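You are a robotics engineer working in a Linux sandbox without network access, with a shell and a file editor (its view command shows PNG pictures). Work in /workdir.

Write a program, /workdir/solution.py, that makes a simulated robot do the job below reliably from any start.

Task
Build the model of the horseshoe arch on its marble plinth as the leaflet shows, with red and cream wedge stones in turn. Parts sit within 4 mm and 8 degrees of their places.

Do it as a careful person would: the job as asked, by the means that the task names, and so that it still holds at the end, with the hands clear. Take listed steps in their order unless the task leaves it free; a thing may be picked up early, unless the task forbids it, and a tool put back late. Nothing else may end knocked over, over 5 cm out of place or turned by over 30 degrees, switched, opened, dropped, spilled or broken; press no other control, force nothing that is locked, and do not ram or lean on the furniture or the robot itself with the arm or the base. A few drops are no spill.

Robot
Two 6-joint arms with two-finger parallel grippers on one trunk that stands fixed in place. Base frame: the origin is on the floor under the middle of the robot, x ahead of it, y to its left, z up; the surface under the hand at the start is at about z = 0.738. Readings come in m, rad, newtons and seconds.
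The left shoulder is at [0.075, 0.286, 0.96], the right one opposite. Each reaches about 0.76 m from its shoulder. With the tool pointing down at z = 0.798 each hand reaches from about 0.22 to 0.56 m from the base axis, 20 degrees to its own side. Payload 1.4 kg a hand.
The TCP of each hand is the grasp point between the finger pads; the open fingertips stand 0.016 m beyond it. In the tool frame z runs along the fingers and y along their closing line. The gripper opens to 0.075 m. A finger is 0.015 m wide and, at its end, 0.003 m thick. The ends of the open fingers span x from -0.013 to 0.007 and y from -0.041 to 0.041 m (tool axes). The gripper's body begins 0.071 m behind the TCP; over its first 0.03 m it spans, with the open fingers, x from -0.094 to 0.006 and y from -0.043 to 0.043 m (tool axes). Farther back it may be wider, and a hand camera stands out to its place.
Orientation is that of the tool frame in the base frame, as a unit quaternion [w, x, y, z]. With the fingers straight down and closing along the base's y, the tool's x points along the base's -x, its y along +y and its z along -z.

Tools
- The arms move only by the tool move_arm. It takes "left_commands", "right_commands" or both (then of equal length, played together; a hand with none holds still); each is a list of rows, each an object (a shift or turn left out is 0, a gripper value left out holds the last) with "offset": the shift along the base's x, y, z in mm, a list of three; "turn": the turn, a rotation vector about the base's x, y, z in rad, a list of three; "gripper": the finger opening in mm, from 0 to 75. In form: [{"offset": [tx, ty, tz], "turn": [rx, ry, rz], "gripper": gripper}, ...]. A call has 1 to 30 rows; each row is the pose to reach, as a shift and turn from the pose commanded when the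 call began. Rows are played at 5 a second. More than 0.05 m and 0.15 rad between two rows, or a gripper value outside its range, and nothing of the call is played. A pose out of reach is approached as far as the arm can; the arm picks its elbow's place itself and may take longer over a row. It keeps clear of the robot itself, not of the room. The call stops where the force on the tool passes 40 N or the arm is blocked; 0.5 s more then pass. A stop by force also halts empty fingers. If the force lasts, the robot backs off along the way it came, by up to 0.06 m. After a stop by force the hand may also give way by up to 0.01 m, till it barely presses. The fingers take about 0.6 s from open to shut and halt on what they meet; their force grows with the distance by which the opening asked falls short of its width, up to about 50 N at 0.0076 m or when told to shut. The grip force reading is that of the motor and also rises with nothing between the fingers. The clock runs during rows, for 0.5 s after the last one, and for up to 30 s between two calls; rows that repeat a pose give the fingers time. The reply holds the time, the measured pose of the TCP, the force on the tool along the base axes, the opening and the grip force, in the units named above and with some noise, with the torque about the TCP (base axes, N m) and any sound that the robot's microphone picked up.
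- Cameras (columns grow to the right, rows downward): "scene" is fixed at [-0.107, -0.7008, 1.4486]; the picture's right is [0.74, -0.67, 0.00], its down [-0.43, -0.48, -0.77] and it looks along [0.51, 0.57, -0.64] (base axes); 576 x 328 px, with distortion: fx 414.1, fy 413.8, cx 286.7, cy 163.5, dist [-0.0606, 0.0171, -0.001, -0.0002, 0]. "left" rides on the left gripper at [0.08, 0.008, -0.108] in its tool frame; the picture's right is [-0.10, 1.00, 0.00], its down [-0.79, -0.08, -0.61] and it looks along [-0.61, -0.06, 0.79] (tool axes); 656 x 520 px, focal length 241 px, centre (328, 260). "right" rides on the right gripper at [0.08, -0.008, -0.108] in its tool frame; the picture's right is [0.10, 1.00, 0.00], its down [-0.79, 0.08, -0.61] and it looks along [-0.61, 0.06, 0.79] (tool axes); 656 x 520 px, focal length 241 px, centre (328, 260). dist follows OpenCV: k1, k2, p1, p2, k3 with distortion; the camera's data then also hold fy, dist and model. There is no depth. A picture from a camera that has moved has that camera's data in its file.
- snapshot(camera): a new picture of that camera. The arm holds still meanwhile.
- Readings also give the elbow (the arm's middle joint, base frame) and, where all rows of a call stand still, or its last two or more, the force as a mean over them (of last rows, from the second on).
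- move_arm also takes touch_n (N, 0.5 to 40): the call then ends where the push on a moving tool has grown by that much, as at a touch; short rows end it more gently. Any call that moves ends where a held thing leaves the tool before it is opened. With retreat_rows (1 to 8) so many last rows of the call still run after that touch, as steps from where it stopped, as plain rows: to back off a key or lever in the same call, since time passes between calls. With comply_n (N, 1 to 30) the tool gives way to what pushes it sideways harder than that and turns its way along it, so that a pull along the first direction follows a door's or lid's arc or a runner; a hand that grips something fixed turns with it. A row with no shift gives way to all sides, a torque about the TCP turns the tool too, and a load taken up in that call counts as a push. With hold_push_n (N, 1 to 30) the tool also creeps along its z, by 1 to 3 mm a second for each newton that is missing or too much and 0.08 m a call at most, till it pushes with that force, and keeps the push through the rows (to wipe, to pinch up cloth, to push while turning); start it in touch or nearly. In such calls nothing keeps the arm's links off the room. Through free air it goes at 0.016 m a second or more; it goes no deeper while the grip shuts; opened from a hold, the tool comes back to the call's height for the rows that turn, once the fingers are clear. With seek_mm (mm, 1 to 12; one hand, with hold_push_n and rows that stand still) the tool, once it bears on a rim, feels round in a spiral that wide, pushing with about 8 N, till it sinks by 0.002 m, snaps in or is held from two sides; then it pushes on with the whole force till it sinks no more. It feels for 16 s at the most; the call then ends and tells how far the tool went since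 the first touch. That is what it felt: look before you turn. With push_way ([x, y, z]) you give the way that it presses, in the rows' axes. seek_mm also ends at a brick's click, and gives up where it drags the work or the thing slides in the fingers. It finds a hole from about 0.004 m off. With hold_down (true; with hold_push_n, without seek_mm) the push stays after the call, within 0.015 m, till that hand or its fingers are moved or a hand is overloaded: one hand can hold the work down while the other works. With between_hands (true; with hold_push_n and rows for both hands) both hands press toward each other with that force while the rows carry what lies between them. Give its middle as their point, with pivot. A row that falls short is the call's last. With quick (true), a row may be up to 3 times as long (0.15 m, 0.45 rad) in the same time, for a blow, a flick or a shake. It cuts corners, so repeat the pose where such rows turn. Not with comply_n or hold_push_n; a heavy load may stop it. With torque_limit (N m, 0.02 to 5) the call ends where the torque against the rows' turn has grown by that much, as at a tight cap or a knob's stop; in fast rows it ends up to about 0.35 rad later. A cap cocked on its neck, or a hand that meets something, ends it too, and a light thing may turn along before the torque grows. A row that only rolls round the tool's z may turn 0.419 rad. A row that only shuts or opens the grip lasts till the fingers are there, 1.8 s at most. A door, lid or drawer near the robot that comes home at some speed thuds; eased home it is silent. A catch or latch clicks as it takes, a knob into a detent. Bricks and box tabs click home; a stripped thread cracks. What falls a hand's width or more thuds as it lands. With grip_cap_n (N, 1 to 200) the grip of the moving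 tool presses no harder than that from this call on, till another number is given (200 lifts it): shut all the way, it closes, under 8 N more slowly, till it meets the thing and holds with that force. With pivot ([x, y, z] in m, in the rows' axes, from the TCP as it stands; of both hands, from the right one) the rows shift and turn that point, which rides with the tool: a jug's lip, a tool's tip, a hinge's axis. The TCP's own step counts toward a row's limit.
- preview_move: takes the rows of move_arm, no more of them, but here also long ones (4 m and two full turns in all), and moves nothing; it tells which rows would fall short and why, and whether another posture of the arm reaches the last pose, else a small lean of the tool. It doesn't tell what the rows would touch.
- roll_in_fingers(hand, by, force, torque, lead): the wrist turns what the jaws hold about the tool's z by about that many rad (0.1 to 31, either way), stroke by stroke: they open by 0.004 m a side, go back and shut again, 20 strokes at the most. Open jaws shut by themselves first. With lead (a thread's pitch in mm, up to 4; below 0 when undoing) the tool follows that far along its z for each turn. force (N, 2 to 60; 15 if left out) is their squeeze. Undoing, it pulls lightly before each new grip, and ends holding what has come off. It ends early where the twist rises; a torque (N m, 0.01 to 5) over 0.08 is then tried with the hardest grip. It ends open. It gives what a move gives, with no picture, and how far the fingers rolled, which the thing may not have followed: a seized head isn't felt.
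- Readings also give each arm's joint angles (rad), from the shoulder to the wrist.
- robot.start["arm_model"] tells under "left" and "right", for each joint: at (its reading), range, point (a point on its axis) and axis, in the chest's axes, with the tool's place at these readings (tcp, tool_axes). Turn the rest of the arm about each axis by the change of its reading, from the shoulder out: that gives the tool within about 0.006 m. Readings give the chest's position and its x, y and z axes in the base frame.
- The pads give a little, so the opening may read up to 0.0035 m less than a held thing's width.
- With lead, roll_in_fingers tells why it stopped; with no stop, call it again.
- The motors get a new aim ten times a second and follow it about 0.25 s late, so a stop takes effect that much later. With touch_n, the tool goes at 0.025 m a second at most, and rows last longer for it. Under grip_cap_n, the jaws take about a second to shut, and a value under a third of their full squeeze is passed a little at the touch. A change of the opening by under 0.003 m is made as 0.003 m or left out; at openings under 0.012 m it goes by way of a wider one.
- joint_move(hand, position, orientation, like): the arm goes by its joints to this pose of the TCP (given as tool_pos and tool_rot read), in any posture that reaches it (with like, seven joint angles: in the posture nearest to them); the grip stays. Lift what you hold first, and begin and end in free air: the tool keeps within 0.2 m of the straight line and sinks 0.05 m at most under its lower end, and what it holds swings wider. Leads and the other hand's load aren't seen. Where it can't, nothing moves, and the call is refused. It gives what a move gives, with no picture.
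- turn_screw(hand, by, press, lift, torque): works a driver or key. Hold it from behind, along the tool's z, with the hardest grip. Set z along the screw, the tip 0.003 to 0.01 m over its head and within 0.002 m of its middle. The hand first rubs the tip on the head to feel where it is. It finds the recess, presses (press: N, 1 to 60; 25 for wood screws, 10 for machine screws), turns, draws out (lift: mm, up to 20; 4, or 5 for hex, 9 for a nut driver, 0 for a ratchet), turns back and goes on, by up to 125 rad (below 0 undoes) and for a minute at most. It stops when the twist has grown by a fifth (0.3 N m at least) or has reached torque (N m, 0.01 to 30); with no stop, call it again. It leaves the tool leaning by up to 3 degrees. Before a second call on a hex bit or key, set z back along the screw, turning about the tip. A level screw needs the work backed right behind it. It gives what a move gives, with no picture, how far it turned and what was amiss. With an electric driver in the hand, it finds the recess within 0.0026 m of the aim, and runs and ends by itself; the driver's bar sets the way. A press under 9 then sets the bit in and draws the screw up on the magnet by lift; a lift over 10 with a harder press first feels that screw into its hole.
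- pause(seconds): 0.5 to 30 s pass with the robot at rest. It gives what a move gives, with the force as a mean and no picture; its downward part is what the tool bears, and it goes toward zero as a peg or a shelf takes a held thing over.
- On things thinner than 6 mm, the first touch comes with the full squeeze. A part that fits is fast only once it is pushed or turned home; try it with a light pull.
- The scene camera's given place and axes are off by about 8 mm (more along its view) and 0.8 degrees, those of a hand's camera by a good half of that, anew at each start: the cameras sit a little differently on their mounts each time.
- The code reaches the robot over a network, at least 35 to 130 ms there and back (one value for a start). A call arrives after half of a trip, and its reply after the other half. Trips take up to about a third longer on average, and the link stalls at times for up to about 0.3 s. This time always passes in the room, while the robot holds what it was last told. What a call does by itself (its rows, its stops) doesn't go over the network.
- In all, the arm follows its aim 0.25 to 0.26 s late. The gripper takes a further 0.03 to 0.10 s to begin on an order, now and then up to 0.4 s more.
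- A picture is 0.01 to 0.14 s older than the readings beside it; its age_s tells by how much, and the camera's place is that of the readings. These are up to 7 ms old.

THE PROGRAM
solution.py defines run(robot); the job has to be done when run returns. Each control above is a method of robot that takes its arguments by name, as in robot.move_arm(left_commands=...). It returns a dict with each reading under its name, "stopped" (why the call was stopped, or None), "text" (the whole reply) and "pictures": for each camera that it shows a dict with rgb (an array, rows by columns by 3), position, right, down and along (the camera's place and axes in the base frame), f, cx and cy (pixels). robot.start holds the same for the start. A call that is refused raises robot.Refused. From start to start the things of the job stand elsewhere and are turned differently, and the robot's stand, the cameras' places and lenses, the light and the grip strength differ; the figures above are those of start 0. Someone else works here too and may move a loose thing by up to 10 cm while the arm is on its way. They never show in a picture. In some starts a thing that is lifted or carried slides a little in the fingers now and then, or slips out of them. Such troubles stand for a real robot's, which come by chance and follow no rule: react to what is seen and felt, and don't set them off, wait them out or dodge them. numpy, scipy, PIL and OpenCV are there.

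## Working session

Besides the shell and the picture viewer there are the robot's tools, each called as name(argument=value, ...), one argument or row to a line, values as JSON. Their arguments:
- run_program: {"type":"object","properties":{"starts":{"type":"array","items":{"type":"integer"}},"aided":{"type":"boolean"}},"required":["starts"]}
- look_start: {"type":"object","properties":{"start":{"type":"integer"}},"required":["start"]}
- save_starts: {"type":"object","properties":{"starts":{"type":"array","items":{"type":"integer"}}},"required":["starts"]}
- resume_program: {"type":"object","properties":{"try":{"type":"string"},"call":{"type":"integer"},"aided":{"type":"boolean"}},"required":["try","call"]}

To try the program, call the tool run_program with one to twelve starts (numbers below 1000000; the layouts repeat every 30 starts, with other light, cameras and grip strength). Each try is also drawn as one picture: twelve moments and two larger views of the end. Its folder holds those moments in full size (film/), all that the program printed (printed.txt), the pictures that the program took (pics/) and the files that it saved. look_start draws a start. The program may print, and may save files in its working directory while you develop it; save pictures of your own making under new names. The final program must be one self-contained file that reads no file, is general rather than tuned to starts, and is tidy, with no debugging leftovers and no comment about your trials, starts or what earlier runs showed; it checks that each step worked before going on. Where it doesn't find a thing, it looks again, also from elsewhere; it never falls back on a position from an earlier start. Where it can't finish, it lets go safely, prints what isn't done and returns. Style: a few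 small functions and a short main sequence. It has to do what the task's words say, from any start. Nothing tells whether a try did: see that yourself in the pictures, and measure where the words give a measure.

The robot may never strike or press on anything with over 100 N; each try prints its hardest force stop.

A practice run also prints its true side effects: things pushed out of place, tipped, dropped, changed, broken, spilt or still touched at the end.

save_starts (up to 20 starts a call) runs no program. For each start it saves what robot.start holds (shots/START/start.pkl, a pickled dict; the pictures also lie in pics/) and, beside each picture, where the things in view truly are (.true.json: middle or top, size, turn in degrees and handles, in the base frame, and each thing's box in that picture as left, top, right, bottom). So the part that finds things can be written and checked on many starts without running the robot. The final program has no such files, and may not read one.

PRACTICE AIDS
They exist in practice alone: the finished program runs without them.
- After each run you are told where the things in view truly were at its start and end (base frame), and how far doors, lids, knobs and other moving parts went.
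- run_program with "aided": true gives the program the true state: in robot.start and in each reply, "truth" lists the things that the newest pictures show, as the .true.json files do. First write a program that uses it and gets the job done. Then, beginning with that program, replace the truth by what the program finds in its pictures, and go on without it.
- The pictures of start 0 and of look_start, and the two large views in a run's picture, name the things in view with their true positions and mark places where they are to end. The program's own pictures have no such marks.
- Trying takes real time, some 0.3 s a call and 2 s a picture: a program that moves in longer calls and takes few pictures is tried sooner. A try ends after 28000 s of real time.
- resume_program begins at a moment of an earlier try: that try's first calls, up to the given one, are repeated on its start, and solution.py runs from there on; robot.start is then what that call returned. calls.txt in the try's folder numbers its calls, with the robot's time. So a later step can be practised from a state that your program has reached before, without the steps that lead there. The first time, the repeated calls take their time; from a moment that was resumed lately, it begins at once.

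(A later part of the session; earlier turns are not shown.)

```bash
cd /workdir && cat dev/src/40_finding.py
```

```text
# ---------------------------------------------------------------- finding things

GOOD_MATCH, FAIR_MATCH = 0.57, 0.42
FACES = {PLINTH: (PLINTH_TOP * MM * Z / 2, 0 * Y), LEAFLET: ((-0.0217, 0, 0.1353), -np.pi / 3 * Y)}
ON_TABLE, ANY_WAY = np.array([(1, 1, 0, 0, 0, 20), (1, 1, 1, 20, 20, 20)])  # doubts, in mm and mrad


def rim(kind, T, gap):
    """Points just inside and just outside the large face of the plinth or the leaflet."""
    plane = pose(*FACES[kind])
    a = np.arange(28) * 2 * np.pi / 28
    square = np.c_[np.cos(a), np.sin(a), 0 * a]
    square /= np.abs(square).max(1, keepdims=True)
    half = np.abs(apply(inv(plane), kind.shape.points)).max(0)
    return [apply(T @ plane, square * (half + step)) for step in (-gap, gap)]


class Finder:
    """Looks in one picture for things that stand on the table and are not known yet."""

    def __init__(self, view, known):
        self.view, self.blinds, self.redness = view, [], view.redness.copy()
        sizes = np.array([norm(view.slopes[0] * c + view.slopes[1] * s, axis=2)
                          for c, s in np.float32(spins(Z, 8, np.pi)[:, :2, 0])])
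        sizes = (sizes - np.roll(sizes, 4, 0)).clip(min=0) ** 2
        self.edges = np.array([cv2.dilate(size / (size + 25), np.ones((3, 3))) for size in sizes])
        for shape, T in view.arm.blinds() + [(thing.kind.shape, thing.pose()) for thing in known]:
            self.cover(shape, T)

    def cover(self, shape, T):
        """Takes what a known shape hides out of the search."""
        self.blinds.append((shape, inv(T)))
        covered = np.zeros(self.redness.shape, np.uint8)
        for piece in shape.pieces:
            corners = np.int32(self.view.project(apply(T, piece)).clip(-9999, 9999))
            cv2.fillConvexPoly(covered, cv2.convexHull(corners), 1)
        covered = cv2.dilate(covered, np.ones((5, 5))) > 0
        self.redness[covered], self.edges[:, covered] = np.nan, 0.3

    def redness_at(self, points):
        return sample(self.redness, self.view.project(points), outside=np.nan)

    def refine(self, kind, T, sigma, stages):
        """Fits a pose to the edges; gives the match, the pose and the share that is in sight."""
        middle = apply(T, kind.shape.middle)
        blinds = [(shape, back) for shape, back in self.blinds if shape.hides(
            apply(back, self.view.eye), apply(back, middle[None]), kind.shape.radius)[0]]
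        twists = np.eye(6)
        twists[:3, 3:] = np.cross(middle, np.eye(3)).T
        for reaches in stages:
            pixels, normals, flow, share = self.view.outline(kind.shape, T, blinds, 140)
            if len(pixels) < 20:
                return 0, T, 0
            z, _, support = self.view.fit(pixels, normals, flow @ twists * sigma * 1e-3, 0.3, np.zeros(6), reaches)
            shift, turn = (z * sigma * 1e-3).reshape(2, 3)
            T = pose(middle + shift, turn) @ pose(-middle) @ T
        return match(normals, support) / kind.clearness, T, share

    def large_thing(self, kind, poses, shifts, sigma):
        """The best fit of the plinth or the leaflet among the shifted poses, or None."""
        guesses = []
        for T in poses:
            inner, outer = (self.redness_at(p + shifts[:, None]) for p in rim(kind, T, 16 * MM))
            contrast = np.tanh((outer - inner).clip(min=0) / 0.2) * np.clip((0.45 - inner) / 0.15, 0, 1)
            scores = np.nan_to_num(contrast, nan=0.3).mean(1)
            guesses += [(scores[i], moved(T, shifts[i])) for i in np.argsort(-scores)[:2]]
        guesses.sort(key=lambda guess: -guess[0])
        fits = [self.refine(kind, T, sigma, [(8, 6, 4), (4, 3, 2), (2, 1, 1)]) for _, T in guesses[:10]]
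        fits = [fit for fit in fits if fit[0] > GOOD_MATCH and fit[2] > (0.6 if kind is PLINTH else 0.4)]
        return max(fits, key=lambda fit: fit[0])[1] if fits else None

    def blobs(self, cells):
        """Colours and places of the spots that differ from the table; cells is a 2-D grid."""
        redness = np.where(self.view.within_range(cells), self.redness_at(cells), np.float32("nan"))
        disc = cv2.getStructuringElement(cv2.MORPH_ELLIPSE, (19, 19))
        table = cv2.morphologyEx(np.nan_to_num(redness), cv2.MORPH_CLOSE, disc)
        table = cv2.morphologyEx(table, cv2.MORPH_OPEN, disc)
        spots = {"teal": redness < -0.17,
                 "pale": (redness < table - 0.07) & (redness < 0.36) & (table > 0.15),
                 "red": (redness > table + 0.06) & (redness > 0.48)}
        for colour, spot in spots.items():
            depth = cv2.GaussianBlur(cv2.distanceTransform(np.uint8(spot), cv2.DIST_L2, 5), (0, 0), 1)
            peaks = (depth > 1.2) & (depth == cv2.dilate(depth, np.ones((7, 7))))
            for i in np.argsort(-depth[peaks])[:20]:
                yield colour, cells[peaks][i]

    def slide(self, kind, T, reach):
        """Slides a pose over the table to where most edges agree with it."""
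        pixels, normals, flow, _ = self.view.outline(kind.shape, T, [], 60)
        if len(pixels) < 20:
            return 0, T
        shifts = grid(span(reach, reach / 10), span(reach, reach / 10), [0])
        u, v = np.rint(pixels[..., None] + flow[..., :3] @ shifts.T).astype(int).transpose(1, 0, 2)
        way = np.rint(np.arctan2(normals[:, 1], normals[:, 0]) * 8 / np.pi).astype(int)[:, None] % 8
        scores = self.edges.take(np.ravel_multi_index((way, v, u), self.edges.shape, "clip")).mean(0)
        return scores.max(), moved(T, shifts[scores.argmax()])

    def looks_like(self, kind, T):
        """Whether the colour fits, and whether a cream stone's top is bright and has no bore."""
        inside = apply(T, 0.6 * kind.shape.skin[::4] + 0.4 * kind.shape.middle)
        redness = self.redness_at(inside[None])
        agrees = redness > 0.46 if kind.colour == "red" else redness < 0.38
        if kind is CREAM:
            top = grid(span(7 * MM, MM), span(7 * MM, MM), [T[2, 3] - TABLE]) + T[:3, 3]
            light = sample(self.view.light, self.view.project(top[None]))
            if light.min() < 0.6 * max(np.median(light), 1):
                return False
        return agrees.sum() > 0.4 * np.isfinite(redness).sum()

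    def part(self, colour, place, any_rest):
        """The part that explains a blob best, as (match, kind, pose, share in sight)."""
        fits, ray = [(0, None, None, 0)], place - self.view.eye
        for kind in (kind for kind in STOCK if kind.colour == colour):
            for i, rest in enumerate(kind.rests if any_rest else kind.rests[:1]):
                middle = place + ray * (apply(rest, kind.shape.middle)[2] - place[2]) / ray[2]
                headings = spins(Z, 1 if kind.round and abs(rest[2, 2]) > 0.9 else 24)
                guesses = [self.slide(kind, T, max(0.03, kind.shape.radius * 0.9))
                           for T in pose(middle * (1, 1, 0)) @ headings @ rest]
                guesses.sort(key=lambda guess: -guess[0])
                for T in (T for score, T in guesses[:8] if score > 0.36 or kind is TYMPANUM):
                    stages = [(8, 6, 4)] * (kind is TYMPANUM) + [(3, 2, 2), (1.5, 1, 1)]
                    score, T, share = self.refine(kind, T, 8 * ON_TABLE, stages)
                    if self.looks_like(kind, T):
                        fits.append((score * (0.92 if i else 1) * share ** 0.3, kind, T, share))
        return max(fits, key=lambda fit: fit[0])


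class World:
    """The things on the table, kept up to date by every picture."""

    def __init__(self):
        self.belief = Belief()
        self.plinth = self.leaflet = self.cells = None
        self.parts, self.expected = [], dict(STOCK)
        self.ground, self.reserved = [], []  # where the table is known to be, and is to be kept free
        self.lost_at = []
        self.upset = False  # whether parts may lie otherwise than they were laid out

    def things(self):
        return [thing for thing in (self.plinth, self.leaflet) if thing] + self.parts

    def standing(self):
        return [thing for thing in self.things() if thing.parent in (None, self.plinth)]

    def loose(self, kind=None):
        return [part for part in self.parts if not part.parent and kind in (None, part.kind)]

    def missing(self):
        return [kind for kind, count in self.expected.items()
                if sum(part.kind is kind and part.confirmed() for part in self.parts) < count]

    def forget(self, part):
        if part.confirmed():
            self.lost_at.append(part.middle())
        self.parts.remove(part)
        self.belief.release(part.slot)

    def hidden(self, point, eye):
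        return any(thing.kind.shape.hides(apply(back, eye), apply(back, [point]), 0)[0]
                   for thing in self.standing() if norm(thing.middle() - point) > 0.07
                   for back in [inv(thing.pose())])

    def outlines(self, view, things, root):
        """For each thing in sight: pixels, normals, flow for the whitened errors, and weights."""
        view.refresh()
        shapes = [(thing, thing.kind.shape, inv(thing.pose())) for thing in self.things()]
        hand = [(shape, inv(T)) for shape, T in view.arm.blinds()]
        camera, outlines = view.arm.camera.motion(), {}
        for thing in things:
            blinds = hand + [(shape, back) for other, shape, back in shapes if other is not thing]
            large = thing.kind.shape.radius > 0.06
            pixels, normals, flow, thing.share = view.outline(
                thing.kind.shape, thing.pose(), [] if thing.kind is OPEN_HAND else blinds, 220 if large else 90)
            if len(pixels) >= 15:
                weights = np.full(len(pixels), 0.08 if thing.kind is LEAFLET else 0.25)
                outlines[thing] = pixels, normals, flow @ ((thing.motion() - camera) @ root), weights
        return outlines

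    def align(self, view, things):
        """Fits the things to the picture together, and learns from those that match."""
        before, root = self.belief.mean.copy(), self.belief.root()
        z = information = None
        for thing in things:
            thing.match = None
        for reaches in ((3, 2, 1.5, 1), (1, 1)):
            outlines = self.outlines(view, things, root)
            if outlines and z is None:
                z = view.search(*map(np.concatenate, zip(*outlines.values())))
                self.belief.mean = before + root @ z
                outlines = self.outlines(view, things, root) if z.any() else outlines
            if not outlines:
                self.belief.mean = before
                return view.refresh()
            pixels, normals, flow, weights = map(np.concatenate, zip(*outlines.values()))
            z, information, support = view.fit(pixels - flow @ z, normals, flow, weights, z, reaches)
            self.belief.mean = before + root @ z
            for thing, (_, normals, _, _) in outlines.items():
                thing.match = match(normals, support[:len(normals)]) / thing.kind.clearness
                support = support[len(normals):]
            things = [thing for thing in outlines if thing.match > FAIR_MATCH]
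            if view.arm.rough() and np.average([thing.match for thing in outlines],
                                               weights=[len(o[0]) for o in outlines.values()]) < 0.52:
                things = []
        self.belief.cov = root @ np.linalg.solve(information, root.T)
        view.refresh()
        for thing in things:
            if thing.match > GOOD_MATCH and thing.share > 0.5:
                thing.seen_from.append(view.eye)

    def realign(self, view, thing, sigma):
        """Fits a thing where it is believed to be or, if that is clearly better, shifted by some sigma."""
        before, fits = (self.belief.mean, self.belief.cov), []
        for share, handicap in ((0, 0), (0.3, 0.05), (1, 0.08)):
            self.belief.mean, self.belief.cov = (array.copy() for array in before)
            self.belief.loosen(thing.slot, share * np.array(sigma))
            self.align(view, [thing])
            fits.append((max(thing.match or 0, FAIR_MATCH) - handicap, thing.match, self.belief.mean, self.belief.cov))
        _, thing.match, self.belief.mean, self.belief.cov = max(fits, key=lambda fit: fit[0])

    def find_plinth(self, view):
        """Finds the plinth at first, or again after it was moved; its x points to the robot's right."""
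        centre, reach = (self.plinth.middle(), (0.13, 0.13)) if self.plinth else ((0.52, 0), (0.22, 0.62))
        poses = pose((*centre[:2], TABLE), -np.pi * Z) @ spins(Z, 30, np.pi)
        shifts = grid(span(reach[0], 0.012), span(reach[1], 0.012), [0])
        rough = view.arm.rough()
        sigma = 20 * ON_TABLE + rough * np.array([0, 0, 15, 50, 50, 0])
        others = [thing for thing in self.things() if self.plinth not in (thing, thing.parent)]
        T = Finder(view, [] if rough else others).large_thing(PLINTH, poses, shifts, sigma)
        if T is None or self.plinth and rough:
            return
        if self.plinth and T[:3, 0] @ self.plinth.pose()[:3, 0] < 0:
            T = T @ PLINTH.likes[1]
        ray = T[:3, 3] - view.eye
        level = pose(view.eye + ray * (TABLE - view.eye[2]) / ray[2], np.arctan2(T[1, 0], T[0, 0]) * Z)
        if self.plinth:
            self.plinth.attach(None, level, 3 * ON_TABLE)
        else:
            self.plinth = Thing(self.belief, PLINTH, level, (40, 40, 0, 0, 0, 100))
            across, along = span(0.72, 0.004), span(0.38, 0.004)
            self.cells = apply(level, grid(across, along, [0.014])).reshape(len(across), -1, 3)
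        self.align(view, [self.plinth])

    def find_leaflet(self, view):
        behind = self.plinth.pose() @ pose(0.3 * Y, np.pi / 2 * Z)
        shifts = grid(span(0.16, 0.012), span(0.36, 0.012), [0]) @ behind[:3, :3].T
        poses = behind @ pose(turn=np.outer(span(0.36, 0.06), Z))
        T = Finder(view, self.things()).large_thing(
            LEAFLET, poses, shifts, np.array([20, 20, 1, 4, 4, 100]))
        if T is not None:
            level = pose((*T[:2, 3], TABLE), np.arctan2(T[1, 0], T[0, 0]) * Z)
            self.leaflet = self.leaflet or Thing(self.belief, LEAFLET, level, 0)
            self.leaflet.attach(None, level, (5, 5, 0.5, 2, 2, 20))
            self.align(view, [self.leaflet])

    def find_parts(self, view, doubted):
        """Tells anew what the doubted parts are, and adds the parts that were not known."""
        finder = Finder(view, [thing for thing in self.things() if thing not in doubted])
        blobs = list(finder.blobs(self.cells))
        for part in doubted:
            if all(norm((place - part.middle())[:2]) > part.kind.shape.radius for _, place in blobs) \
                    or not part.confirmed():
                if part.match < FAIR_MATCH:
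                    self.forget(part)
        for colour, place in blobs:
            if np.isnan(finder.redness_at(place[None, None])) or not self.belief.free:
                continue
            score, kind, T, share = finder.part(colour, place, self.upset)
            if score < GOOD_MATCH or share < 0.7:
                continue
            part = self.enter(kind, T)
            part.judged_from = norm(place - view.eye)
            self.align(view, [part])
            finder.cover(kind.shape, part.pose())

    def enter(self, kind, T):
        """Notes a part that was found, in place of whatever else was thought to be there."""
        there = [old for old in self.loose() if norm((old.middle() - apply(T, kind.shape.middle))[:2]) < 0.022]
        for old in there:
            if old.kind is kind and kind.offset(old.pose(), T)[1] < 0.15:
                old.attach(None, moved(old.pose(), (T - old.pose())[:3, 3]), 3 * ON_TABLE)
                return old
        part = Thing(self.belief, kind, T, 6 * ON_TABLE)
        for old in there:
            part.seen_from += old.seen_from
            self.forget(old)
        self.parts.append(part)
        return part

    def observe(self, arm, picture):
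        """Brings everything that stands on the table up to date with a new picture."""
        arm.note_picture(picture)
        view = View(picture, arm)
        if arm.width > OPEN - 0.5 * MM and len(arm.outline.seen_from) < 6:
            self.align(view, [arm.outline])
        for thing in self.standing():
            self.belief.loosen(thing.slot, (0.05, 0.05, 0, 0, 0, 0.4) if not thing.parent else 0.05 * ANY_WAY)
        self.align(view, self.standing())
        if not self.plinth or self.plinth.share > 0.25 and (self.plinth.match or 0) < 0.5:
            self.find_plinth(view)
        if not self.plinth or arm.rough():
            return view
        if not self.leaflet or self.leaflet.share > 0.5 and (self.leaflet.match or 0) < FAIR_MATCH:
            self.find_leaflet(view)
        doubted = [part for part in self.loose()
                   if part.match is not None and part.share > 0.8 and view.within_range(part.middle(), 0.85)
                   and (part.match < FAIR_MATCH or 0.16 < norm(part.middle() - view.eye) < 0.65 * part.judged_from)]
        if doubted or self.missing():
            self.find_parts(view, doubted)
        return view
```

```bash
cd /workdir && cat dev/src/50_planning.py
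```

```text
# ---------------------------------------------------------------- planning

GAPE = 14 * MM  # how much wider than a part the fingers open
HOVER = 0.04
TRANSFER_COST = 3
PLATFORM = skin(box((-100, 145), (-430, 430), (790, 870)).reshape(-1, 3), 0.02)
HAND_BALLS = np.array([(x, y, -83, 12) for x in (-83, -64, -44, -24, -5) for y in (-40, -20, 0, 20, 40)]
                      + [(x, 0, -73, 3) for x in range(-92, 5, 5)]
                      + [(-44, 0, z, 34) for z in (-115, -145, -175)]
                      + [(x, 0, -124, 12) for x in (0, 20, 40, 60)]
                      + [(86, y, -117, 19) for y in (-20, 0, 20)]) * MM


def finger_balls(width, opening):
    """Points (x, y, z, radius) on the fingers in all places from one opening to the other."""
    corners = np.roll(FINGER_SIDE, 1, 0)[:7] * MM
    line = np.concatenate([np.linspace(a, b, int(norm(b - a) / (4 * MM)) + 1, endpoint=False)
                           for a, b in zip(corners, corners[1:])])
    x, z, thick = line[(line[:, 1] > -0.016) | (np.arange(len(line)) % 2 == 0)].T
    layers = np.linspace(width / 2 + 0 * thick, opening / 2 + thick, 3)
    return np.concatenate([np.c_[x, s * y, z, 2 * MM * (z < -0.016)] for y in layers for s in (1, -1)])


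def arm_balls(links):
    """Centres and radii of balls round the forearm and the wrist."""
    places = {2: [(-0.03, 0, 0), (-0.06, 0, 0.06), (-0.06, 0, 0.11), (-0.06, 0, 0.16), (-0.06, 0, 0.2)],
              3: [(0, 0, 0), (-0.04, 0, 0.035), (-0.062, 0, WRIST)]}
    centres = np.concatenate([apply(links[:, i], points) for i, points in places.items()], 1)
    return centres, np.full(centres.shape[1], 0.044)


def leeway(q):
    return np.minimum(q - LOWEST, HIGHEST - q).min(-1)


def surface(things):
    return np.concatenate([PLATFORM] + [apply(thing.pose(), thing.kind.shape.skin) for thing in things])


def arm_surface(arm):
    links = arm.links_now()
    centres = np.r_[arm_balls(links[None])[0][0], apply(links[-1], HAND_BALLS[:, :3]), links[:, :3, 3]]
    return (centres[:, None] + 0.05 * unit(RANDOM.normal(size=(60, 3)))).reshape(-1, 3)


class Room:
    """What an arm must not touch: the table, and surfaces given as points."""

    def __init__(self, *surfaces):
        self.tree = cKDTree(np.concatenate(surfaces), leafsize=32)

    def clearance(self, links, balls, enough):
        """For each posture, the gap between the room and the arm with these balls on its tool.

        Where the tool is the only link given, only the hand is checked.
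        """
        gap = np.full(len(links), float(enough))
        hand = [HAND_BALLS[-10:], HAND_BALLS[25:-10], HAND_BALLS[:25], balls[::5], balls]
        for group in [None] * (links.shape[1] > 1) + hand:
            for some in np.array_split(np.flatnonzero(gap > 0), len(gap) // 500 + 1):
                centres, radii = arm_balls(links[some]) if group is None else (
                    apply(links[some, -1], group[:, :3]), group[:, 3])
                distance = self.tree.query(centres, eps=0.03, distance_upper_bound=enough + radii.max())[0]
                height = (centres[..., 2] - TABLE) * np.where(radii > 0, 1, 2.2)  # fingertips may go lower
                gap[some] = np.minimum(gap[some], (np.minimum(distance, height) - radii).min(1))
        return gap.clip(min=0)


def route(arm, room, start, goal, balls):
    """Joint postures from start to goal, by way of a raised posture near each, or None."""
    def raised(q):
        T = arm.links(q)[-1]
        inward = unit((arm.socket - T)[:3, 3] * (1, 1, 0))
        shifts = grid([0.03, 0.07, 0.12, 0.18, 0.25, 0.32], [0, 0.12]) @ [Z, inward]
        return [q, *arm.joints_for(moved(T, shifts)).clip(LOWEST + 0.08, HIGHEST - 0.08)]

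    def leg(a, b):
        ends = base @ link_poses(arm.side, np.array([a, b]))
        length = norm(ends[0, -1, :3, 3] - ends[1, -1, :3, 3]) + 0.1 * norm(b - a)
        links = base @ link_poses(arm.side, np.linspace(a, b, int(length / 0.012) + 2))
        gap = room.clearance(links, balls, 0.035)
        floor = np.clip(min(gap[0] if a is start else 1, gap[-1] if b is goal else 1) - 1.5 * MM, None, 8 * MM)
        return length * (1 + 25 * np.mean((1 - gap / 0.035) ** 2)) if gap.min() > floor else np.inf

    base, best = arm.base.pose(), (np.inf, None)
    firsts, lasts = [(leg(start, a), a) for a in raised(start)], [(leg(b, goal), b) for b in raised(goal)]
    for (up, a), (down, b) in sorted(product(firsts, lasts), key=lambda pair: pair[0][0] + pair[1][0]):
        if up + down + 0.2 * norm(b - a) < best[0]:
            best = min(best, (up + leg(a, b) + down, [start, a, b, goal]), key=lambda way: way[0])
    return best[1]


class Station:
    """A pose at which a part is taken or left, with the cost of each arm and grasp there.

    The shifts lead in from free air.  The owner is the part that is taken, or the seat.  A wide
    station is turned against its part, which the fingers turn square as they shut from wide open.
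    """

    def __init__(self, kind, T, arms, room, shifts=(HOVER * Z, 0 * Z), cost=0, owner=None, wide=False):
        self.kind, self.pose, self.arms, self.room = kind, T, arms, room
        self.shifts, self.owner, self.wide, self.checked = np.array(shifts), owner, wide, False
        tools = T @ kind.likes @ kind.grasps[:, None]
        usable = tools[..., 2, 2] < -0.2
        if isinstance(owner, Seat):
            usable = (tools[..., 2, 2] < 0.3) & (kind.costs[:, None] < 2)
        self.costs = np.full((len(arms), *usable.shape), np.inf, np.float32)
        for costs, arm in zip(self.costs, arms):
            free = leeway(arm.joints_for(self.path(tools[usable]))).min(0)
            costs[usable] = np.where(free > 0.04, 2 * np.exp(-free.clip(0) / 0.1), np.inf)
        tilt = np.arccos(-tools[..., 2, 2].clip(-1, 1))
        self.costs += cost + TRANSFER_COST / 2 + kind.costs[:, None] + 0.4 * tilt ** 2

    def path(self, tools):
        return tools + (pose(self.shifts) - np.eye(4))[:, None]

    def check(self):
        """Adds what it costs to come near other things."""
        for (costs, arm), width in product(zip(self.costs, self.arms), set(self.kind.widths)):
            grasp, like = np.nonzero(np.isfinite(costs) & (self.kind.widths == width)[:, None])
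            if len(grasp) and not self.checked:
                q = arm.joints_for(self.path(self.pose @ self.kind.likes[like] @ self.kind.grasps[grasp]))
                links = arm.base.pose() @ link_poses(arm.side, q.reshape(-1, 6))
                balls = finger_balls(OPEN, OPEN) if self.wide else finger_balls(width, width + GAPE)
                gap = self.room.clearance(links, balls, 12 * MM).reshape(q.shape[:2]).min(0)
                costs[grasp, like] += np.where(gap > 2.5 * MM, 2.5 * (1 - gap / (12 * MM)) ** 3, np.inf)
        self.checked = True
        return self

    def hold(self, choice):
        """The arm, the tool's pose in the part's frame, and the width, for a choice of grasp."""
        arm, grasp = np.unravel_index(choice, self.costs.shape[:2])
        like = self.kind.likes[self.costs[arm, grasp].argmin()]
        return self.arms[arm], like @ self.kind.grasps[grasp], self.kind.widths[grasp]


def cheapest_chain(layers):
    """The cheapest way through one station of each layer, as cost, stations and grasps."""
    if not all(layers):
        return np.inf, [], []
    tables = {id(layer): np.array([station.costs.min(2).ravel() for station in layer]) for layer in layers}
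    while True:
        total, trail = np.zeros(len(layers[0])), []
        for before, after in zip(layers, layers[1:]):
            taken = total[:, None] + tables[id(before)]
            left = taken.min(0) + tables[id(after)]
            total = left.min(1)
            trail.append((taken.argmin(0), left.argmin(1)))
        if np.isinf(total.min()):
            return np.inf, [], []
        picks, choices = [total.argmin()], []
        for origin, choice in reversed(trail):
            choices.insert(0, choice[picks[0]])
            picks.insert(0, origin[choices[0]])
        if all(layer[i].checked for layer, i in zip(layers, picks)):
            return total.min(), [layer[i] for layer, i in zip(layers, picks)], choices
        for layer, i in zip(layers, picks):
            if not layer[i].checked:
                layer[i].check()
                tables[id(layer)][i] = layer[i].costs.min(2).ravel()


def free_spots(world, kind, points):
    """Roomy places on the table, among those over which the things were laid out."""
    cells = world.cells[::3, ::3].reshape(-1, 3)
    x, y, _ = apply(inv(world.plinth.pose()), cells).T
    cells = cells[y < np.abs(x) - 0.2, :2]
    sides = ConvexHull(world.ground).equations
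    inside = -(cells @ sides[:, :2].T + sides[:, 2]).max(1)
    taken = np.concatenate([points, *world.reserved])[::3, :2]
    room = np.minimum(cKDTree(taken).query(cells)[0], np.where(inside > 0, inside + 0.05, 0))
    spots = []
    while len(spots) < 20 and room.max() > np.abs(kind.shape.corners[:, :2]).max() + 0.016:
        spots.append(np.r_[cells[room.argmax()], 0])
        room[norm(cells - spots[-1][:2], axis=1) < 0.06] = 0
    return spots


def stops_for(world, arms, kind):
    """Stations at which a part can be set down on the table; wedges also on their thin end."""
    points = surface(world.standing())
    room = Room(points)
    return [Station(kind, pose(spot) @ heading @ rest, arms, room, (HOVER * Z, 0.5 * MM * Z), i)
            for spot in free_spots(world, kind, points)
            for i, rest in enumerate(kind.rests[:2 if "wedge" in kind.name else 1])
            for heading in spins(Z, 1 if kind.round else 12)]


def sources_for(arms, part, others):
    """Stations at which a part can be taken from the table among these surfaces."""
    T, middle = part.pose(), part.middle()
    stations = [Station(part.kind, T, arms, Room(others), owner=part)]
    if not part.kind.round and stations[0].check().costs.min() > 4.5:
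        room = Room(others, surface([part]))
        stations += [Station(part.kind, pose(middle, turn * Z) @ pose(-middle) @ T, arms, room,
                             cost=1 + 6 * abs(turn), owner=part, wide=True) for turn in span(0.6, 0.15) if turn]
    return stations


def source_in_hand(arms, part):
    """The station of a part that a hand holds already."""
    kind = part.kind.held_by(inv(part.relative()), part.parent.width)
    station = Station(kind, part.pose(), arms, None, owner=part)
    station.costs[:], station.checked = np.inf, True
    station.costs[arms.index(part.parent), -1] = 0
    return station


def plan_transfer(world, arms, parts, seats):
    """The stations and grasps by which one of the parts gets to a seat, or with no seats aside."""
    sources, axes = [], world.plinth.pose()[:3, :3].T
    for part in parts:
        others = surface(thing for thing in world.standing() if thing is not part)
        if part.parent in arms:
            sources.append(source_in_hand(arms, part))
        elif part.parent:
            sources += [Station(part.kind, part.pose(), arms, Room(others), (shifts - shifts[-1]) @ axes, owner=part)
                        for shifts, _ in part.seat.ways[:1]]
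        else:
            sources += sources_for(arms, part, others)
    kind, room = sources[0].kind, Room(surface(t for t in world.standing() if not t.parent or t not in parts))
    goals = [Station(kind, world.plinth.pose() @ seat.local, arms, room, shifts @ axes, cost, seat)
             for seat in seats for shifts, cost in seat.ways]
    best, stops = cheapest_chain([sources, goals]), []
    for count in (1, 2, 3):
        if best[0] > (count + 1.5) * TRANSFER_COST:
            stops = stops or stops_for(world, arms, kind)
            layers = [sources] + [stops] * count + [goals] * bool(seats)
            best = min(best, cheapest_chain(layers), key=lambda plan: plan[0])
    return best[1:]


def cost_to_take(arms, part, others):
    return min(station.check().costs.min() for station in sources_for(arms, part, others))


def blockers(world, arms, part):
    """Loose parts that have to go before this one can be taken."""
    staying = [thing for thing in world.standing() if thing not in world.loose()]
    going = []
    if np.isfinite(cost_to_take(arms, part, surface(staying))):
        for other in sorted(world.loose(), key=lambda other: -norm(other.middle() - part.middle()))[:-1]:
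            far = norm(other.middle() - part.middle()) > 0.3
            free = far or np.isfinite(cost_to_take(arms, part, surface(staying + [other])))
            (staying if free else going).append(other)
    return going


def free_grasps(steps):
    """For each seat from the springers on, the tool poses that the model itself leaves free."""
    ground = pose((1, 0, TABLE))
    built, result = [apply(ground, PLINTH.shape.skin)], []
    for step in steps:
        room = Room(*built)
        for seat in step:
            kind = seat.kind
            built.append(apply(ground @ seat.local, kind.shape.skin))
            if not kind.round:
                tools = (seat.local @ kind.likes @ kind.grasps[kind.costs < 1.2, None]).reshape(-1, 4, 4)
                tools = tools + (pose(seat.ways[-1][0]) - np.eye(4))[:, None]
                balls = finger_balls(kind.widths[0], kind.widths[0] + GAPE)
                gap = room.clearance(ground @ tools[-1, :, None], balls, 4 * MM)
                result.append(tools[0, (gap > 3 * MM) & (tools[0, :, 2, 2] < 0.3)])
    return result


def sweep(start, goal):
    """Points of the table that the plinth passes over between two poses."""
    slab = PLINTH.shape.skin[PLINTH.shape.skin[:, 2] < 2 * MM][::3]
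    return np.linspace(apply(start, slab), apply(goal, slab), 5)[1:].reshape(-1, 3)


def plan_stand(world, arms, grasps, home):
    """A pose near home in which the arms reach all seats of the plinth, or None if it may stay."""
    def awkwardness(T):
        return sum(8 / (0.1 + sum((leeway(arm.joints_for(T @ tools)) > 0.07).sum() for arm in arms)) ** 1.5
                   for tools in grasps)

    now = world.plinth.pose()
    best = (awkwardness(now) - 1.5, None)
    if best[0] > 0:
        leaflet = cKDTree(surface([world.leaflet])[:, :2])
        for x, y, turn in grid(span(0.044, 0.011), span(0.044, 0.022), span(0.36, 0.06)):
            T = moved(home, (x, y, 0), turn * Z)
            if x < 0.005 and np.hypot(x, y) < 0.045 and leaflet.query(sweep(now, T)[:, :2])[0].min() > 0.008:
                cost = awkwardness(T) + abs(turn) + 5 * abs(y) + 0.4 * len(in_the_way(world, sweep(now, T)))
                best = min(best, (cost, T), key=lambda stand: stand[0])
    return best[1]


def in_the_way(world, points):
    tree = cKDTree(points[:, :2])
    return [part for part in world.loose()
            if tree.query(apply(part.pose(), part.kind.shape.corners)[:, :2])[0].min() < 0.012]


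def viewpoint(world, arms, point, used):
    """An arm and a tool pose that show the point well, and not from where it was looked at."""
    room, best = Room(surface(world.standing())), (np.inf, None, None)
    for arm in arms:
        to_point = point - arm.socket[:3, 3]
        turn, radius, z = grid(span(0.75, 0.15), np.arange(0.14, 0.56, 0.04), (1, 1.05, 1.1, 1.15)).T
        outward = pose(turn=np.outer(turn, Z))[:, :3, :3] @ unit(to_point * (1, 1, 0))
        eyes = arm.socket[:3, 3] * (1, 1, 0) + outward * radius[:, None] + np.outer(z, Z)
        rays = unit(point - eyes)
        right = unit(np.cross(Z + outward * 0.7, rays))
        cameras = pose(eyes)
        cameras[:, :3, :3] = np.stack([right, np.cross(rays, right), rays], 2)
        tools = cameras @ pose(turn=-0.36 * X) @ inv(arm.mount)
        q = arm.joints_for(tools)
        costs = 3 * np.abs(norm(point - eyes, axis=1) - 0.36) + rays[:, 2] + 0.08 * norm(q - arm.q, axis=1)
        for eye in used:
            costs += np.exp(-(norm(eyes - eye, axis=1) / 0.13) ** 2)
        safe = (tools[:, 2, 3] > 0.94) if world.leaflet else (tools[:, 2, 3] > 1.03) & (radius < 0.31)
        for i in np.flatnonzero(safe & (leeway(q) > 0.1)):
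            if costs[i] < best[0] and not world.hidden(point, eyes[i]) and room.clearance(
                    arm.links(q[i])[None], finger_balls(OPEN, OPEN), 0.05) >= 0.05:
                best = (costs[i], arm, tools[i])
    return best[1:]
```

```bash
cd /workdir && cat dev/src/60_acting.py
```

```text
# ---------------------------------------------------------------- moving an arm

GRIP_FORCE = 25
DITHER = np.array([10, 11, -15, 13, 10, 10]) * 1e-3  # joint swings that just overcome the friction
SLIDE = (5, 0.5, 5, 40, 200, 40)  # how a part may shift between the pads


class Arm(ArmModel):
    """Moves an arm to true poses."""

    def __init__(self, robot, belief, hand):
        super().__init__(belief, hand, robot.start)
        self.robot, self.command, self.goal = robot, tool_pose(robot.start, hand), self.pose()
        self.trim = np.zeros((2, 3))  # the shift and turn that make up for what the arm falls short
        self.load, self.parked = None, False
        self.rest = self.socket @ pose(turn=self.side * Z) @ pose((0.25, 0, 0.07), -0.2 * Y) @ POINTING_DOWN

    def play(self, poses, opening=None, **options):
        """Commands poses as they are read; a stop raises a Setback."""
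        for first in range(0, len(poses), 30):
            some = poses[first:first + 30]
            grip = {} if opening is None else {"gripper": float(min(opening / MM, 75))}
            rows = [{"offset": (shift / MM).tolist(), "turn": turn.tolist(), **grip}
                    for shift, turn in zip(*step_to(self.command, some))]
            try:
                reply = self.robot.move_arm(**{self.hand + "_commands": rows}, **options)
            except self.robot.Refused as refusal:
                raise Setback(f"a move was refused: {refusal}") from refusal
            reached = tool_pose(reply, self.hand)
            self.read(reached)
            self.width, self.command, self.parked = reply[self.hand + "_width"], some[-1], False
            if reply["stopped"] or norm(step_to(reached, self.command)[0]) > 0.025:
                self.command, self.goal = reached, self.pose()
                raise Setback(reply["stopped"] or "the arm fell short")

    def posture(self, T):
        q = self.joints_for(moved(T, *self.trim))
        return q - sag(self.side, q.reshape(-1, 6).mean(0))

    def follow(self, postures, goal, opening=None):
        self.goal = goal
        limited = postures.clip(LOWEST + (0, 0, -0.05, 0, 0, 0), HIGHEST)
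        self.play(self.socket @ link_poses(self.side, limited)[:, -1], opening)

    def glide(self, T, step=0.008, dither=0.0, settle=0.0):
        """Moves straight to T.  Dither on the way and fading dither at the end unstick the joints."""
        shift, turn = step_to(self.goal, T)
        count = int(max(norm(shift) / step, norm(turn) / 0.06)) + 1
        fading = np.linspace(settle, 0, int(14 * settle) + 1)
        share = np.r_[np.arange(1, count + 1) / count, np.ones(len(fading))][:, None]
        swing = np.r_[np.full(count, dither), fading] * (-1) ** np.arange(len(share))
        self.follow(self.posture(moved(self.goal, share * shift, share * turn)) + np.outer(swing, DITHER), T)

    def travel(self, T, room):
        """Moves to T round whatever is in the way."""
        balls = finger_balls(self.width, self.width)[::3]
        if self.load:
            points = self.load.kind.shape.skin
            points = apply(self.load.relative(), points[::len(points) // 60])
            balls = np.r_[balls, np.c_[points, np.zeros(len(points))]]
        way = route(self, room, solve_joints(self.side, inv(self.socket) @ self.command), self.posture(T), balls)
        if way is None:
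            raise Setback("there is no free way for the arm")
        fine = np.concatenate([np.linspace(a, b, 100) for a, b in zip(way, way[1:])])
        tools = link_poses(self.side, fine)[:, -1]
        shifts, turns = (norm(step, axis=1) for step in step_to(tools[:-1], tools[1:]))
        rows = np.r_[0, np.max([shifts / 0.036, turns / 0.12, np.abs(np.diff(fine, axis=0)).max(1) / 0.16], 0).cumsum()]
        count = int(rows[-1]) + 3
        speed = np.minimum(np.arange(1, count + 1), np.arange(count, 0, -1)).clip(max=3)
        times = np.r_[speed.cumsum() / speed.sum(), 1] * rows[-1]
        self.follow(np.transpose([np.interp(times, rows, joint) for joint in fine.T]), T)

    def open(self, opening):
        if abs(self.width - min(opening, OPEN)) > 3 * MM:
            self.play(np.array([self.command] * 2), opening)

    def shut(self):
        self.play(np.array([self.command] * 4), 0, grip_cap_n=GRIP_FORCE)

    def learn_trim(self):
        self.trim += 0.6 * np.array(step_to(self.pose(), self.goal))
        self.trim = self.trim.clip([[-0.008], [-0.04]], [[0.008], [0.04]])


# ---------------------------------------------------------------- the job

class Builder:
    def __init__(self, robot):
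        self.robot, self.world, self.steps = robot, World(), building_steps()
        self.arms = [Arm(robot, self.world.belief, hand) for hand in SIDES]
        self.seats = [seat for step in self.steps for seat in step]
        self.looks = []
        self.grasps = free_grasps(self.steps)
        self.stand = None  # the plinth's pose when its reach was last checked

    # ------------------------------------------------------------ looking

    def travel(self, arm, T):
        other = self.arms[arm is self.arms[0]]
        if T is not arm.rest:
            self.park(other)
        arm.travel(T, Room(surface(self.world.standing()), arm_surface(other)))

    def park(self, arm):
        if not arm.parked:
            self.travel(arm, arm.rest)
            arm.parked = True

    def look(self, arm):
        view = self.world.observe(arm, self.robot.snapshot(camera=arm.hand)["pictures"][arm.hand])
        if arm.load:
            self.world.belief.loosen(arm.load.slot, 0.1 * ANY_WAY)
            self.world.realign(view, arm.load, SLIDE)
        return view

    def look_at(self, point, arms=None):
        used = [eye for target, eye in self.looks[-20:] if norm(target - point) < 0.08]
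        arm, T = viewpoint(self.world, arms or self.arms, point, used)
        self.looks.append((point, (T @ arm.mount)[:3, 3] if arm else point))
        if arm:
            self.travel(arm, T)
            return self.look(arm)

    def survey(self):
        """Finds the plinth and the leaflet, and learns both arms' errors from them."""
        world = self.world
        for arm in self.arms:
            arm.open(OPEN)
        for y in (0.01, -0.01, -0.35, 0.35, -0.15, 0.15, -0.55, 0.55) * 2:
            if not world.plinth:
                self.look_at(np.array([0.5, y, TABLE]), [self.arms[y < 0]])
        if not world.plinth:
            raise Setback("the plinth was not found")
        for arm in sorted(self.arms, key=lambda arm: arm.parked):
            for i, (x, y) in enumerate([(0, 0), (0, 0), (0, 0), (0, 0.2), (0.15, 0.2), (-0.15, 0.2)] * 2):
                if i < 3 or arm.rough() or not world.leaflet:
                    self.look_at(apply(world.plinth.pose(), (x, y, 0.07)), [arm])
        if not world.leaflet:
            raise Setback("the leaflet, which the arms have to avoid, was not found")

    def search(self):
        """Looks round until every part is accounted for, or the whole table has been seen twice."""
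        world = self.world
        sights = list(world.cells[[290, 70, 290, 70, 180, 180, 340, 20], [55, 55, 130, 130, 45, 125, 90, 90]]) * 2
        tried = []
        while world.missing() and sights:
            unsure = [part for part in world.loose() if not part.confirmed()
                      and part.kind in world.missing() and tried.count(part) < 2]
            if unsure:
                tried.append(min(unsure, key=lambda part: norm(part.middle() - self.looks[-1][0])))
                self.look_at(tried[-1].middle())
            else:
                self.look_at(np.r_[(world.lost_at or sights).pop(-bool(world.lost_at))[:2], TABLE + 0.015])
        for part in world.loose():
            if not part.confirmed():
                world.forget(part)
        world.lost_at.clear()
        world.expected = {kind: min(count, sum(part.kind is kind for part in world.parts))
                          for kind, count in STOCK.items()}
        world.ground = world.ground or [*apply(world.plinth.pose(), PLINTH.shape.pieces[0])[:, :2],
                                        *(part.middle()[:2] for part in world.parts)]

    def steer(self, arm, target, tolerance, tries=4):
        """Brings the tool to target(), which every picture tells better; gives what is still off."""
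        for _ in range(tries):
            if norm(step_to(arm.goal, target())[0][:2]) > 0.03 or leeway(arm.posture(target())) < -0.03:
                raise Setback("the target is not where it was")
            arm.glide(target(), settle=1)
            self.look(arm)
            arm.learn_trim()
            shift, turn = step_to(arm.pose(), target())
            off = np.hypot(norm(shift), 0.04 * norm(turn))
            if off < tolerance:
                break
        return off

    # ------------------------------------------------------------ taking and leaving

    def pick(self, station, choice):
        arm, grasp, width = station.hold(choice)
        part, planned = station.owner, station.owner.pose()
        square = inv(planned) @ station.pose

        def target(shift=0 * Z):
            if part not in self.world.parts or np.any(np.greater(part.kind.offset(planned, part.pose()), (0.006, 0.12))):
                raise Setback(f"the {part.kind.name} is not where it was")
            T = moved(planned, (part.pose() - planned)[:3, 3]) if part.kind.round and abs(planned[2, 2]) > 0.9 else part.pose()
            return moved(T @ square @ grasp, shift)

        self.travel(arm, target(station.shifts[0]))
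        arm.open(OPEN if station.wide else width + GAPE)
        self.steer(arm, lambda: target(station.shifts[0]), 3 * MM)
        if part.share > 0.5 and (part.match or 0) < FAIR_MATCH:
            self.lose(part, f"the {part.kind.name} does not show where it was")
        way_out = [target(shift) for shift in station.shifts[-2::-1]]
        try:
            self.steer(arm, target, (0.9 if part.kind is FOOT else 1.5) * MM, 3)
            arm.shut()
            if not -5 * MM < arm.width - width < (25 if station.wide else 4) * MM:
                arm.open(OPEN if station.wide else width + GAPE)
                self.lose(part, f"the fingers did not close on the {part.kind.name}")
            error = step_to(inv(grasp), inv(arm.pose()) @ target() @ inv(grasp))
            doubt = (3, 1, 3, 150, 50, 150) if station.wide else (0.5, 0.3, 0.5, 12, 20, 12)
            part.attach(arm, moved(inv(grasp), error[0] * (1, 0, 1), error[1] * Y), doubt, PINCH)
            arm.load, arm.grip, part.seat = part, arm.width, None
        finally:
            for T in way_out:
                arm.glide(T)
        self.check_load(arm)

    def lose(self, part, why):
        self.world.forget(part)
        self.world.upset = True
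        raise Setback(why)

    def check_load(self, arm, look=True):
        """Makes sure that the hand still holds its part, and sees how."""
        part = arm.load
        if arm.width < 12 * MM:
            arm.load = None
            self.lose(part, f"the {part.kind.name} slipped out of the fingers")
        if look:
            self.look(arm)

    def target_of(self, seat):
        """A seat's pose in the plinth's frame; the panel follows the springers, the stones the panel."""
        if seat.kind is TYMPANUM:
            right, left = (apply(self.part_in(s).relative(), -0.02 * X)[1] for s in self.steps[3])
            return moved(seat.local, (right + left) / 2 * Y, (right - left) / 0.104 * Z)
        if seat.kind in (RED, CREAM):
            panel = self.steps[4][0]
            return self.part_in(panel).relative() @ inv(panel.local) @ seat.local
        return seat.local

    def part_in(self, seat):
        return next((part for part in self.world.parts if part.seat is seat), None)

    def place(self, station, choice):
        """Brings the held part to a seat or to a stop on the table, and lets go once it is there."""
        arm, grasp, _ = station.hold(choice)
        part, seat, plinth = arm.load, station.owner, self.world.plinth
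        part.local = part.local @ inv(grasp @ part.relative())  # the same pose, as the plan sees it

        def goal():
            return plinth.pose() @ self.target_of(seat) if seat else station.pose

        def target(shift):
            self.check_load(arm, look=False)
            return moved(goal(), shift) @ inv(part.relative())

        self.travel(arm, target(station.shifts[0]))
        self.steer(arm, lambda: target(station.shifts[0]), 2 * MM, 2)
        way_out = [target(shift) for shift in station.shifts[-2::-1]]
        try:
            if seat:
                self.insert(arm, station, goal, target)
            else:
                arm.glide(target(station.shifts[-1]), 0.005, 0.5, 0.5)
            arm.open(arm.width + GAPE - 2 * MM)
            arm.load, part.seat = None, seat
            if seat:
                part.attach(plinth, self.target_of(seat), seat.doubt, apply(seat.local, part.kind.shape.middle))
            else:
                part.attach(None, station.pose, 1.5 * ON_TABLE)
        finally:
            for T in way_out:
                arm.glide(T)
        self.world.realign(self.look(arm), part, 4 * (ANY_WAY if seat else ON_TABLE))

    def insert(self, arm, station, goal, target):
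        """Aims the held part, feels it onto its rod or into its groove, and takes it home."""
        part, (aim, home) = arm.load, station.shifts[1:]
        self.steer(arm, lambda: target(aim), 0.6 * MM, 5)
        way = unit(aim - home)
        for shift in [aim - 0.011 * way] * bool(norm(aim - home) > 0.02) + [home]:
            arm.glide(target(shift), max(1.5 * MM, norm(step_to(arm.goal, target(shift))[0]) / 20), 0.55, 0.55)
            for push in range(3):
                self.look(arm)
                off = part.middle() - apply(goal(), part.kind.shape.middle) - shift
                if off @ way < 2.5 * MM and norm(off) < 3.5 * MM:
                    break
                if push == 2:
                    raise Setback(f"the {part.kind.name} did not go in")
                arm.glide(target(shift + (off @ way - 3 * MM) * way), settle=1.3)
                arm.glide(target(shift), 1.5 * MM, 0.7, 0.7)

    def carry(self, parts, seats):
        """Does the next pick or place that brings one of the parts to a seat, or else aside."""
        stations, choices = plan_transfer(self.world, self.arms, parts, seats)
        if stations and parts[0].parent in self.arms:
            self.place(stations[1], choices[0])
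        elif stations:
            self.pick(stations[0], choices[0])
        return bool(stations)

    def set_aside(self, part, depth=3):
        """Moves a part to a free spot, and before it whatever keeps the hand from it."""
        if part.parent in self.arms or self.carry([part], []):
            return self.carry([part], [])
        return depth and self.make_room(part, depth - 1)

    def make_room(self, part, depth=3):
        others = blockers(self.world, self.arms, part)
        arm = min(self.arms, key=lambda arm: norm(arm.socket[:3, 3] - part.middle()))
        lane = part.middle() + np.outer(np.linspace(0, 0.25, 50), unit(arm.socket[:3, 3] - part.middle()))
        self.world.reserved += [lane + 0.03 * Y, lane - 0.03 * Y] * bool(others)
        return any(self.set_aside(other, depth) for other in others)

    # ------------------------------------------------------------ getting within reach

    def pull_rod(self, x, shift):
        """Takes the rod at x low down and draws it by the shift, and the plinth with it."""
        world = self.world
        rod = lambda: world.plinth.pose() @ pose(x * X)
        station = Station(ROD, rod(), self.arms, Room(surface(world.standing())), (0.1 * Z, 0 * Z)).check()
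        station.costs += Station(ROD, moved(rod(), shift), self.arms, Room(surface(world.loose() + [world.leaflet])),
                                 (0.1 * Z, 0 * Z)).check().costs
        if np.isinf(station.costs.min()):
            return False
        arm, grasp, width = station.hold(station.costs.min(2).argmin())
        self.travel(arm, moved(rod() @ grasp, (ROD_TOP * MM + 0.03 - grasp[2, 3]) * Z))
        above = arm.goal
        arm.open(width + GAPE)
        self.look(arm)
        try:
            self.steer(arm, lambda: rod() @ grasp, 1.5 * MM)
            arm.shut()
            end = moved(arm.goal, shift)
            arm.glide(end, 0.003)
            arm.glide(moved(end, step_to(arm.pose(), end)[0] * (1, 1, 0)), 0.002)
            arm.glide(moved(end, step_to(end, arm.pose())[0] * (1, 1, 0)), 0.002)
        finally:
            arm.open(width + GAPE)
            arm.glide(moved(arm.goal, (above - arm.goal)[2, 3] * Z))
        other = apply(world.plinth.pose(), -x * X)
        axis = unit(rod()[:3, 3] + shift - other) * np.sign(x)
        world.plinth.attach(None, pose(rod()[:3, 3] + shift - x * axis, np.arctan2(axis[1], axis[0]) * Z), 4 * ON_TABLE)
        self.look(arm)
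        return True

    def draw_plinth_near(self):
        """If a seat is out of reach, shifts the plinth, by less than 5 cm and 30 degrees."""
        world = self.world
        goal = plan_stand(world, self.arms, self.grasps, self.home)
        if goal is not None:
            world.reserved = [sweep(world.plinth.pose(), goal)]
            for part in in_the_way(world, world.reserved[0]):
                self.set_aside(part)
            for _ in range(6):
                shifts = {x: apply(goal, x * X) - apply(world.plinth.pose(), x * X) for x in (ROD_X * MM, -ROD_X * MM)}
                x = max(shifts, key=lambda x: norm(shifts[x]))
                if norm(shifts[x]) < 0.007 or not self.pull_rod(x, shifts[x] * min(1, 0.035 / norm(shifts[x]))):
                    break
        world.reserved = []

    def fetch_shut_in(self):
        """Brings out the parts that the growing model would keep the hands from."""
        world = self.world
        for part in world.loose():
            last = max(i for i, seat in enumerate(self.seats) if seat.kind is part.kind)
            model = [apply(world.plinth.pose() @ seat.local, seat.kind.shape.skin) for seat in self.seats[:last]]
            bare = surface([world.plinth, world.leaflet])
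            if part in world.parts and (cost_to_take(self.arms, part, np.concatenate([bare, *model]))
                                        > cost_to_take(self.arms, part, bare) + 2):
                self.set_aside(part)

    def prepare(self):
        """Makes sure that all parts are known and, each time the plinth stands anew, within reach."""
        world = self.world
        if not world.leaflet:
            self.survey()
        self.search()
        if self.stand is None or PLINTH.offset(self.stand, world.plinth.pose())[0] > 0.01:
            self.home = world.plinth.pose()
            self.draw_plinth_near()
            self.stand = world.plinth.pose()
            self.fetch_shut_in()

    # ------------------------------------------------------------ building

    def sits(self, seat):
        part = self.part_in(seat)
        limit = 0.045 if seat.kind is SPRINGER and not self.part_in(self.steps[4][0]) else 0.11
        return bool(part) and np.all(np.less(seat.kind.offset(part.relative(), seat.local), (3.5 * MM, limit)))

    def advance(self):
        """Does one more move toward the finished model; gives False when none is left to do."""
        held = [arm.load for arm in self.arms if arm.load]
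        for part in held:
            self.check_load(part.parent, look=False)
        if not held:
            self.prepare()
        seats = next(filter(None, ([seat for seat in step if not self.sits(seat)] for step in self.steps)), [])
        if not seats:
            return False
        askew = [part for part in map(self.part_in, seats) if part]
        parts = held or askew[:1] or self.world.loose(seats[0].kind)
        seats = [seat for seat in seats if self.part_in(seat) in (None, *parts)]
        if parts and parts[0].kind is seats[0].kind and self.carry(parts, seats):
            return True
        return self.set_aside(held[0]) if held else any(self.make_room(part) for part in parts)


def run(robot):
    builder = Builder(robot)
    for _ in range(150):
        try:
            if not builder.advance():
                break
        except Setback as setback:
            print("Trying again:", setback)
    for arm in builder.arms:
        builder.park(arm)
    left = [seat.kind.name for seat in builder.seats if not builder.sits(seat)]
    print("Not in place: " + ", ".join(left) if left else "The arch is built.")
```

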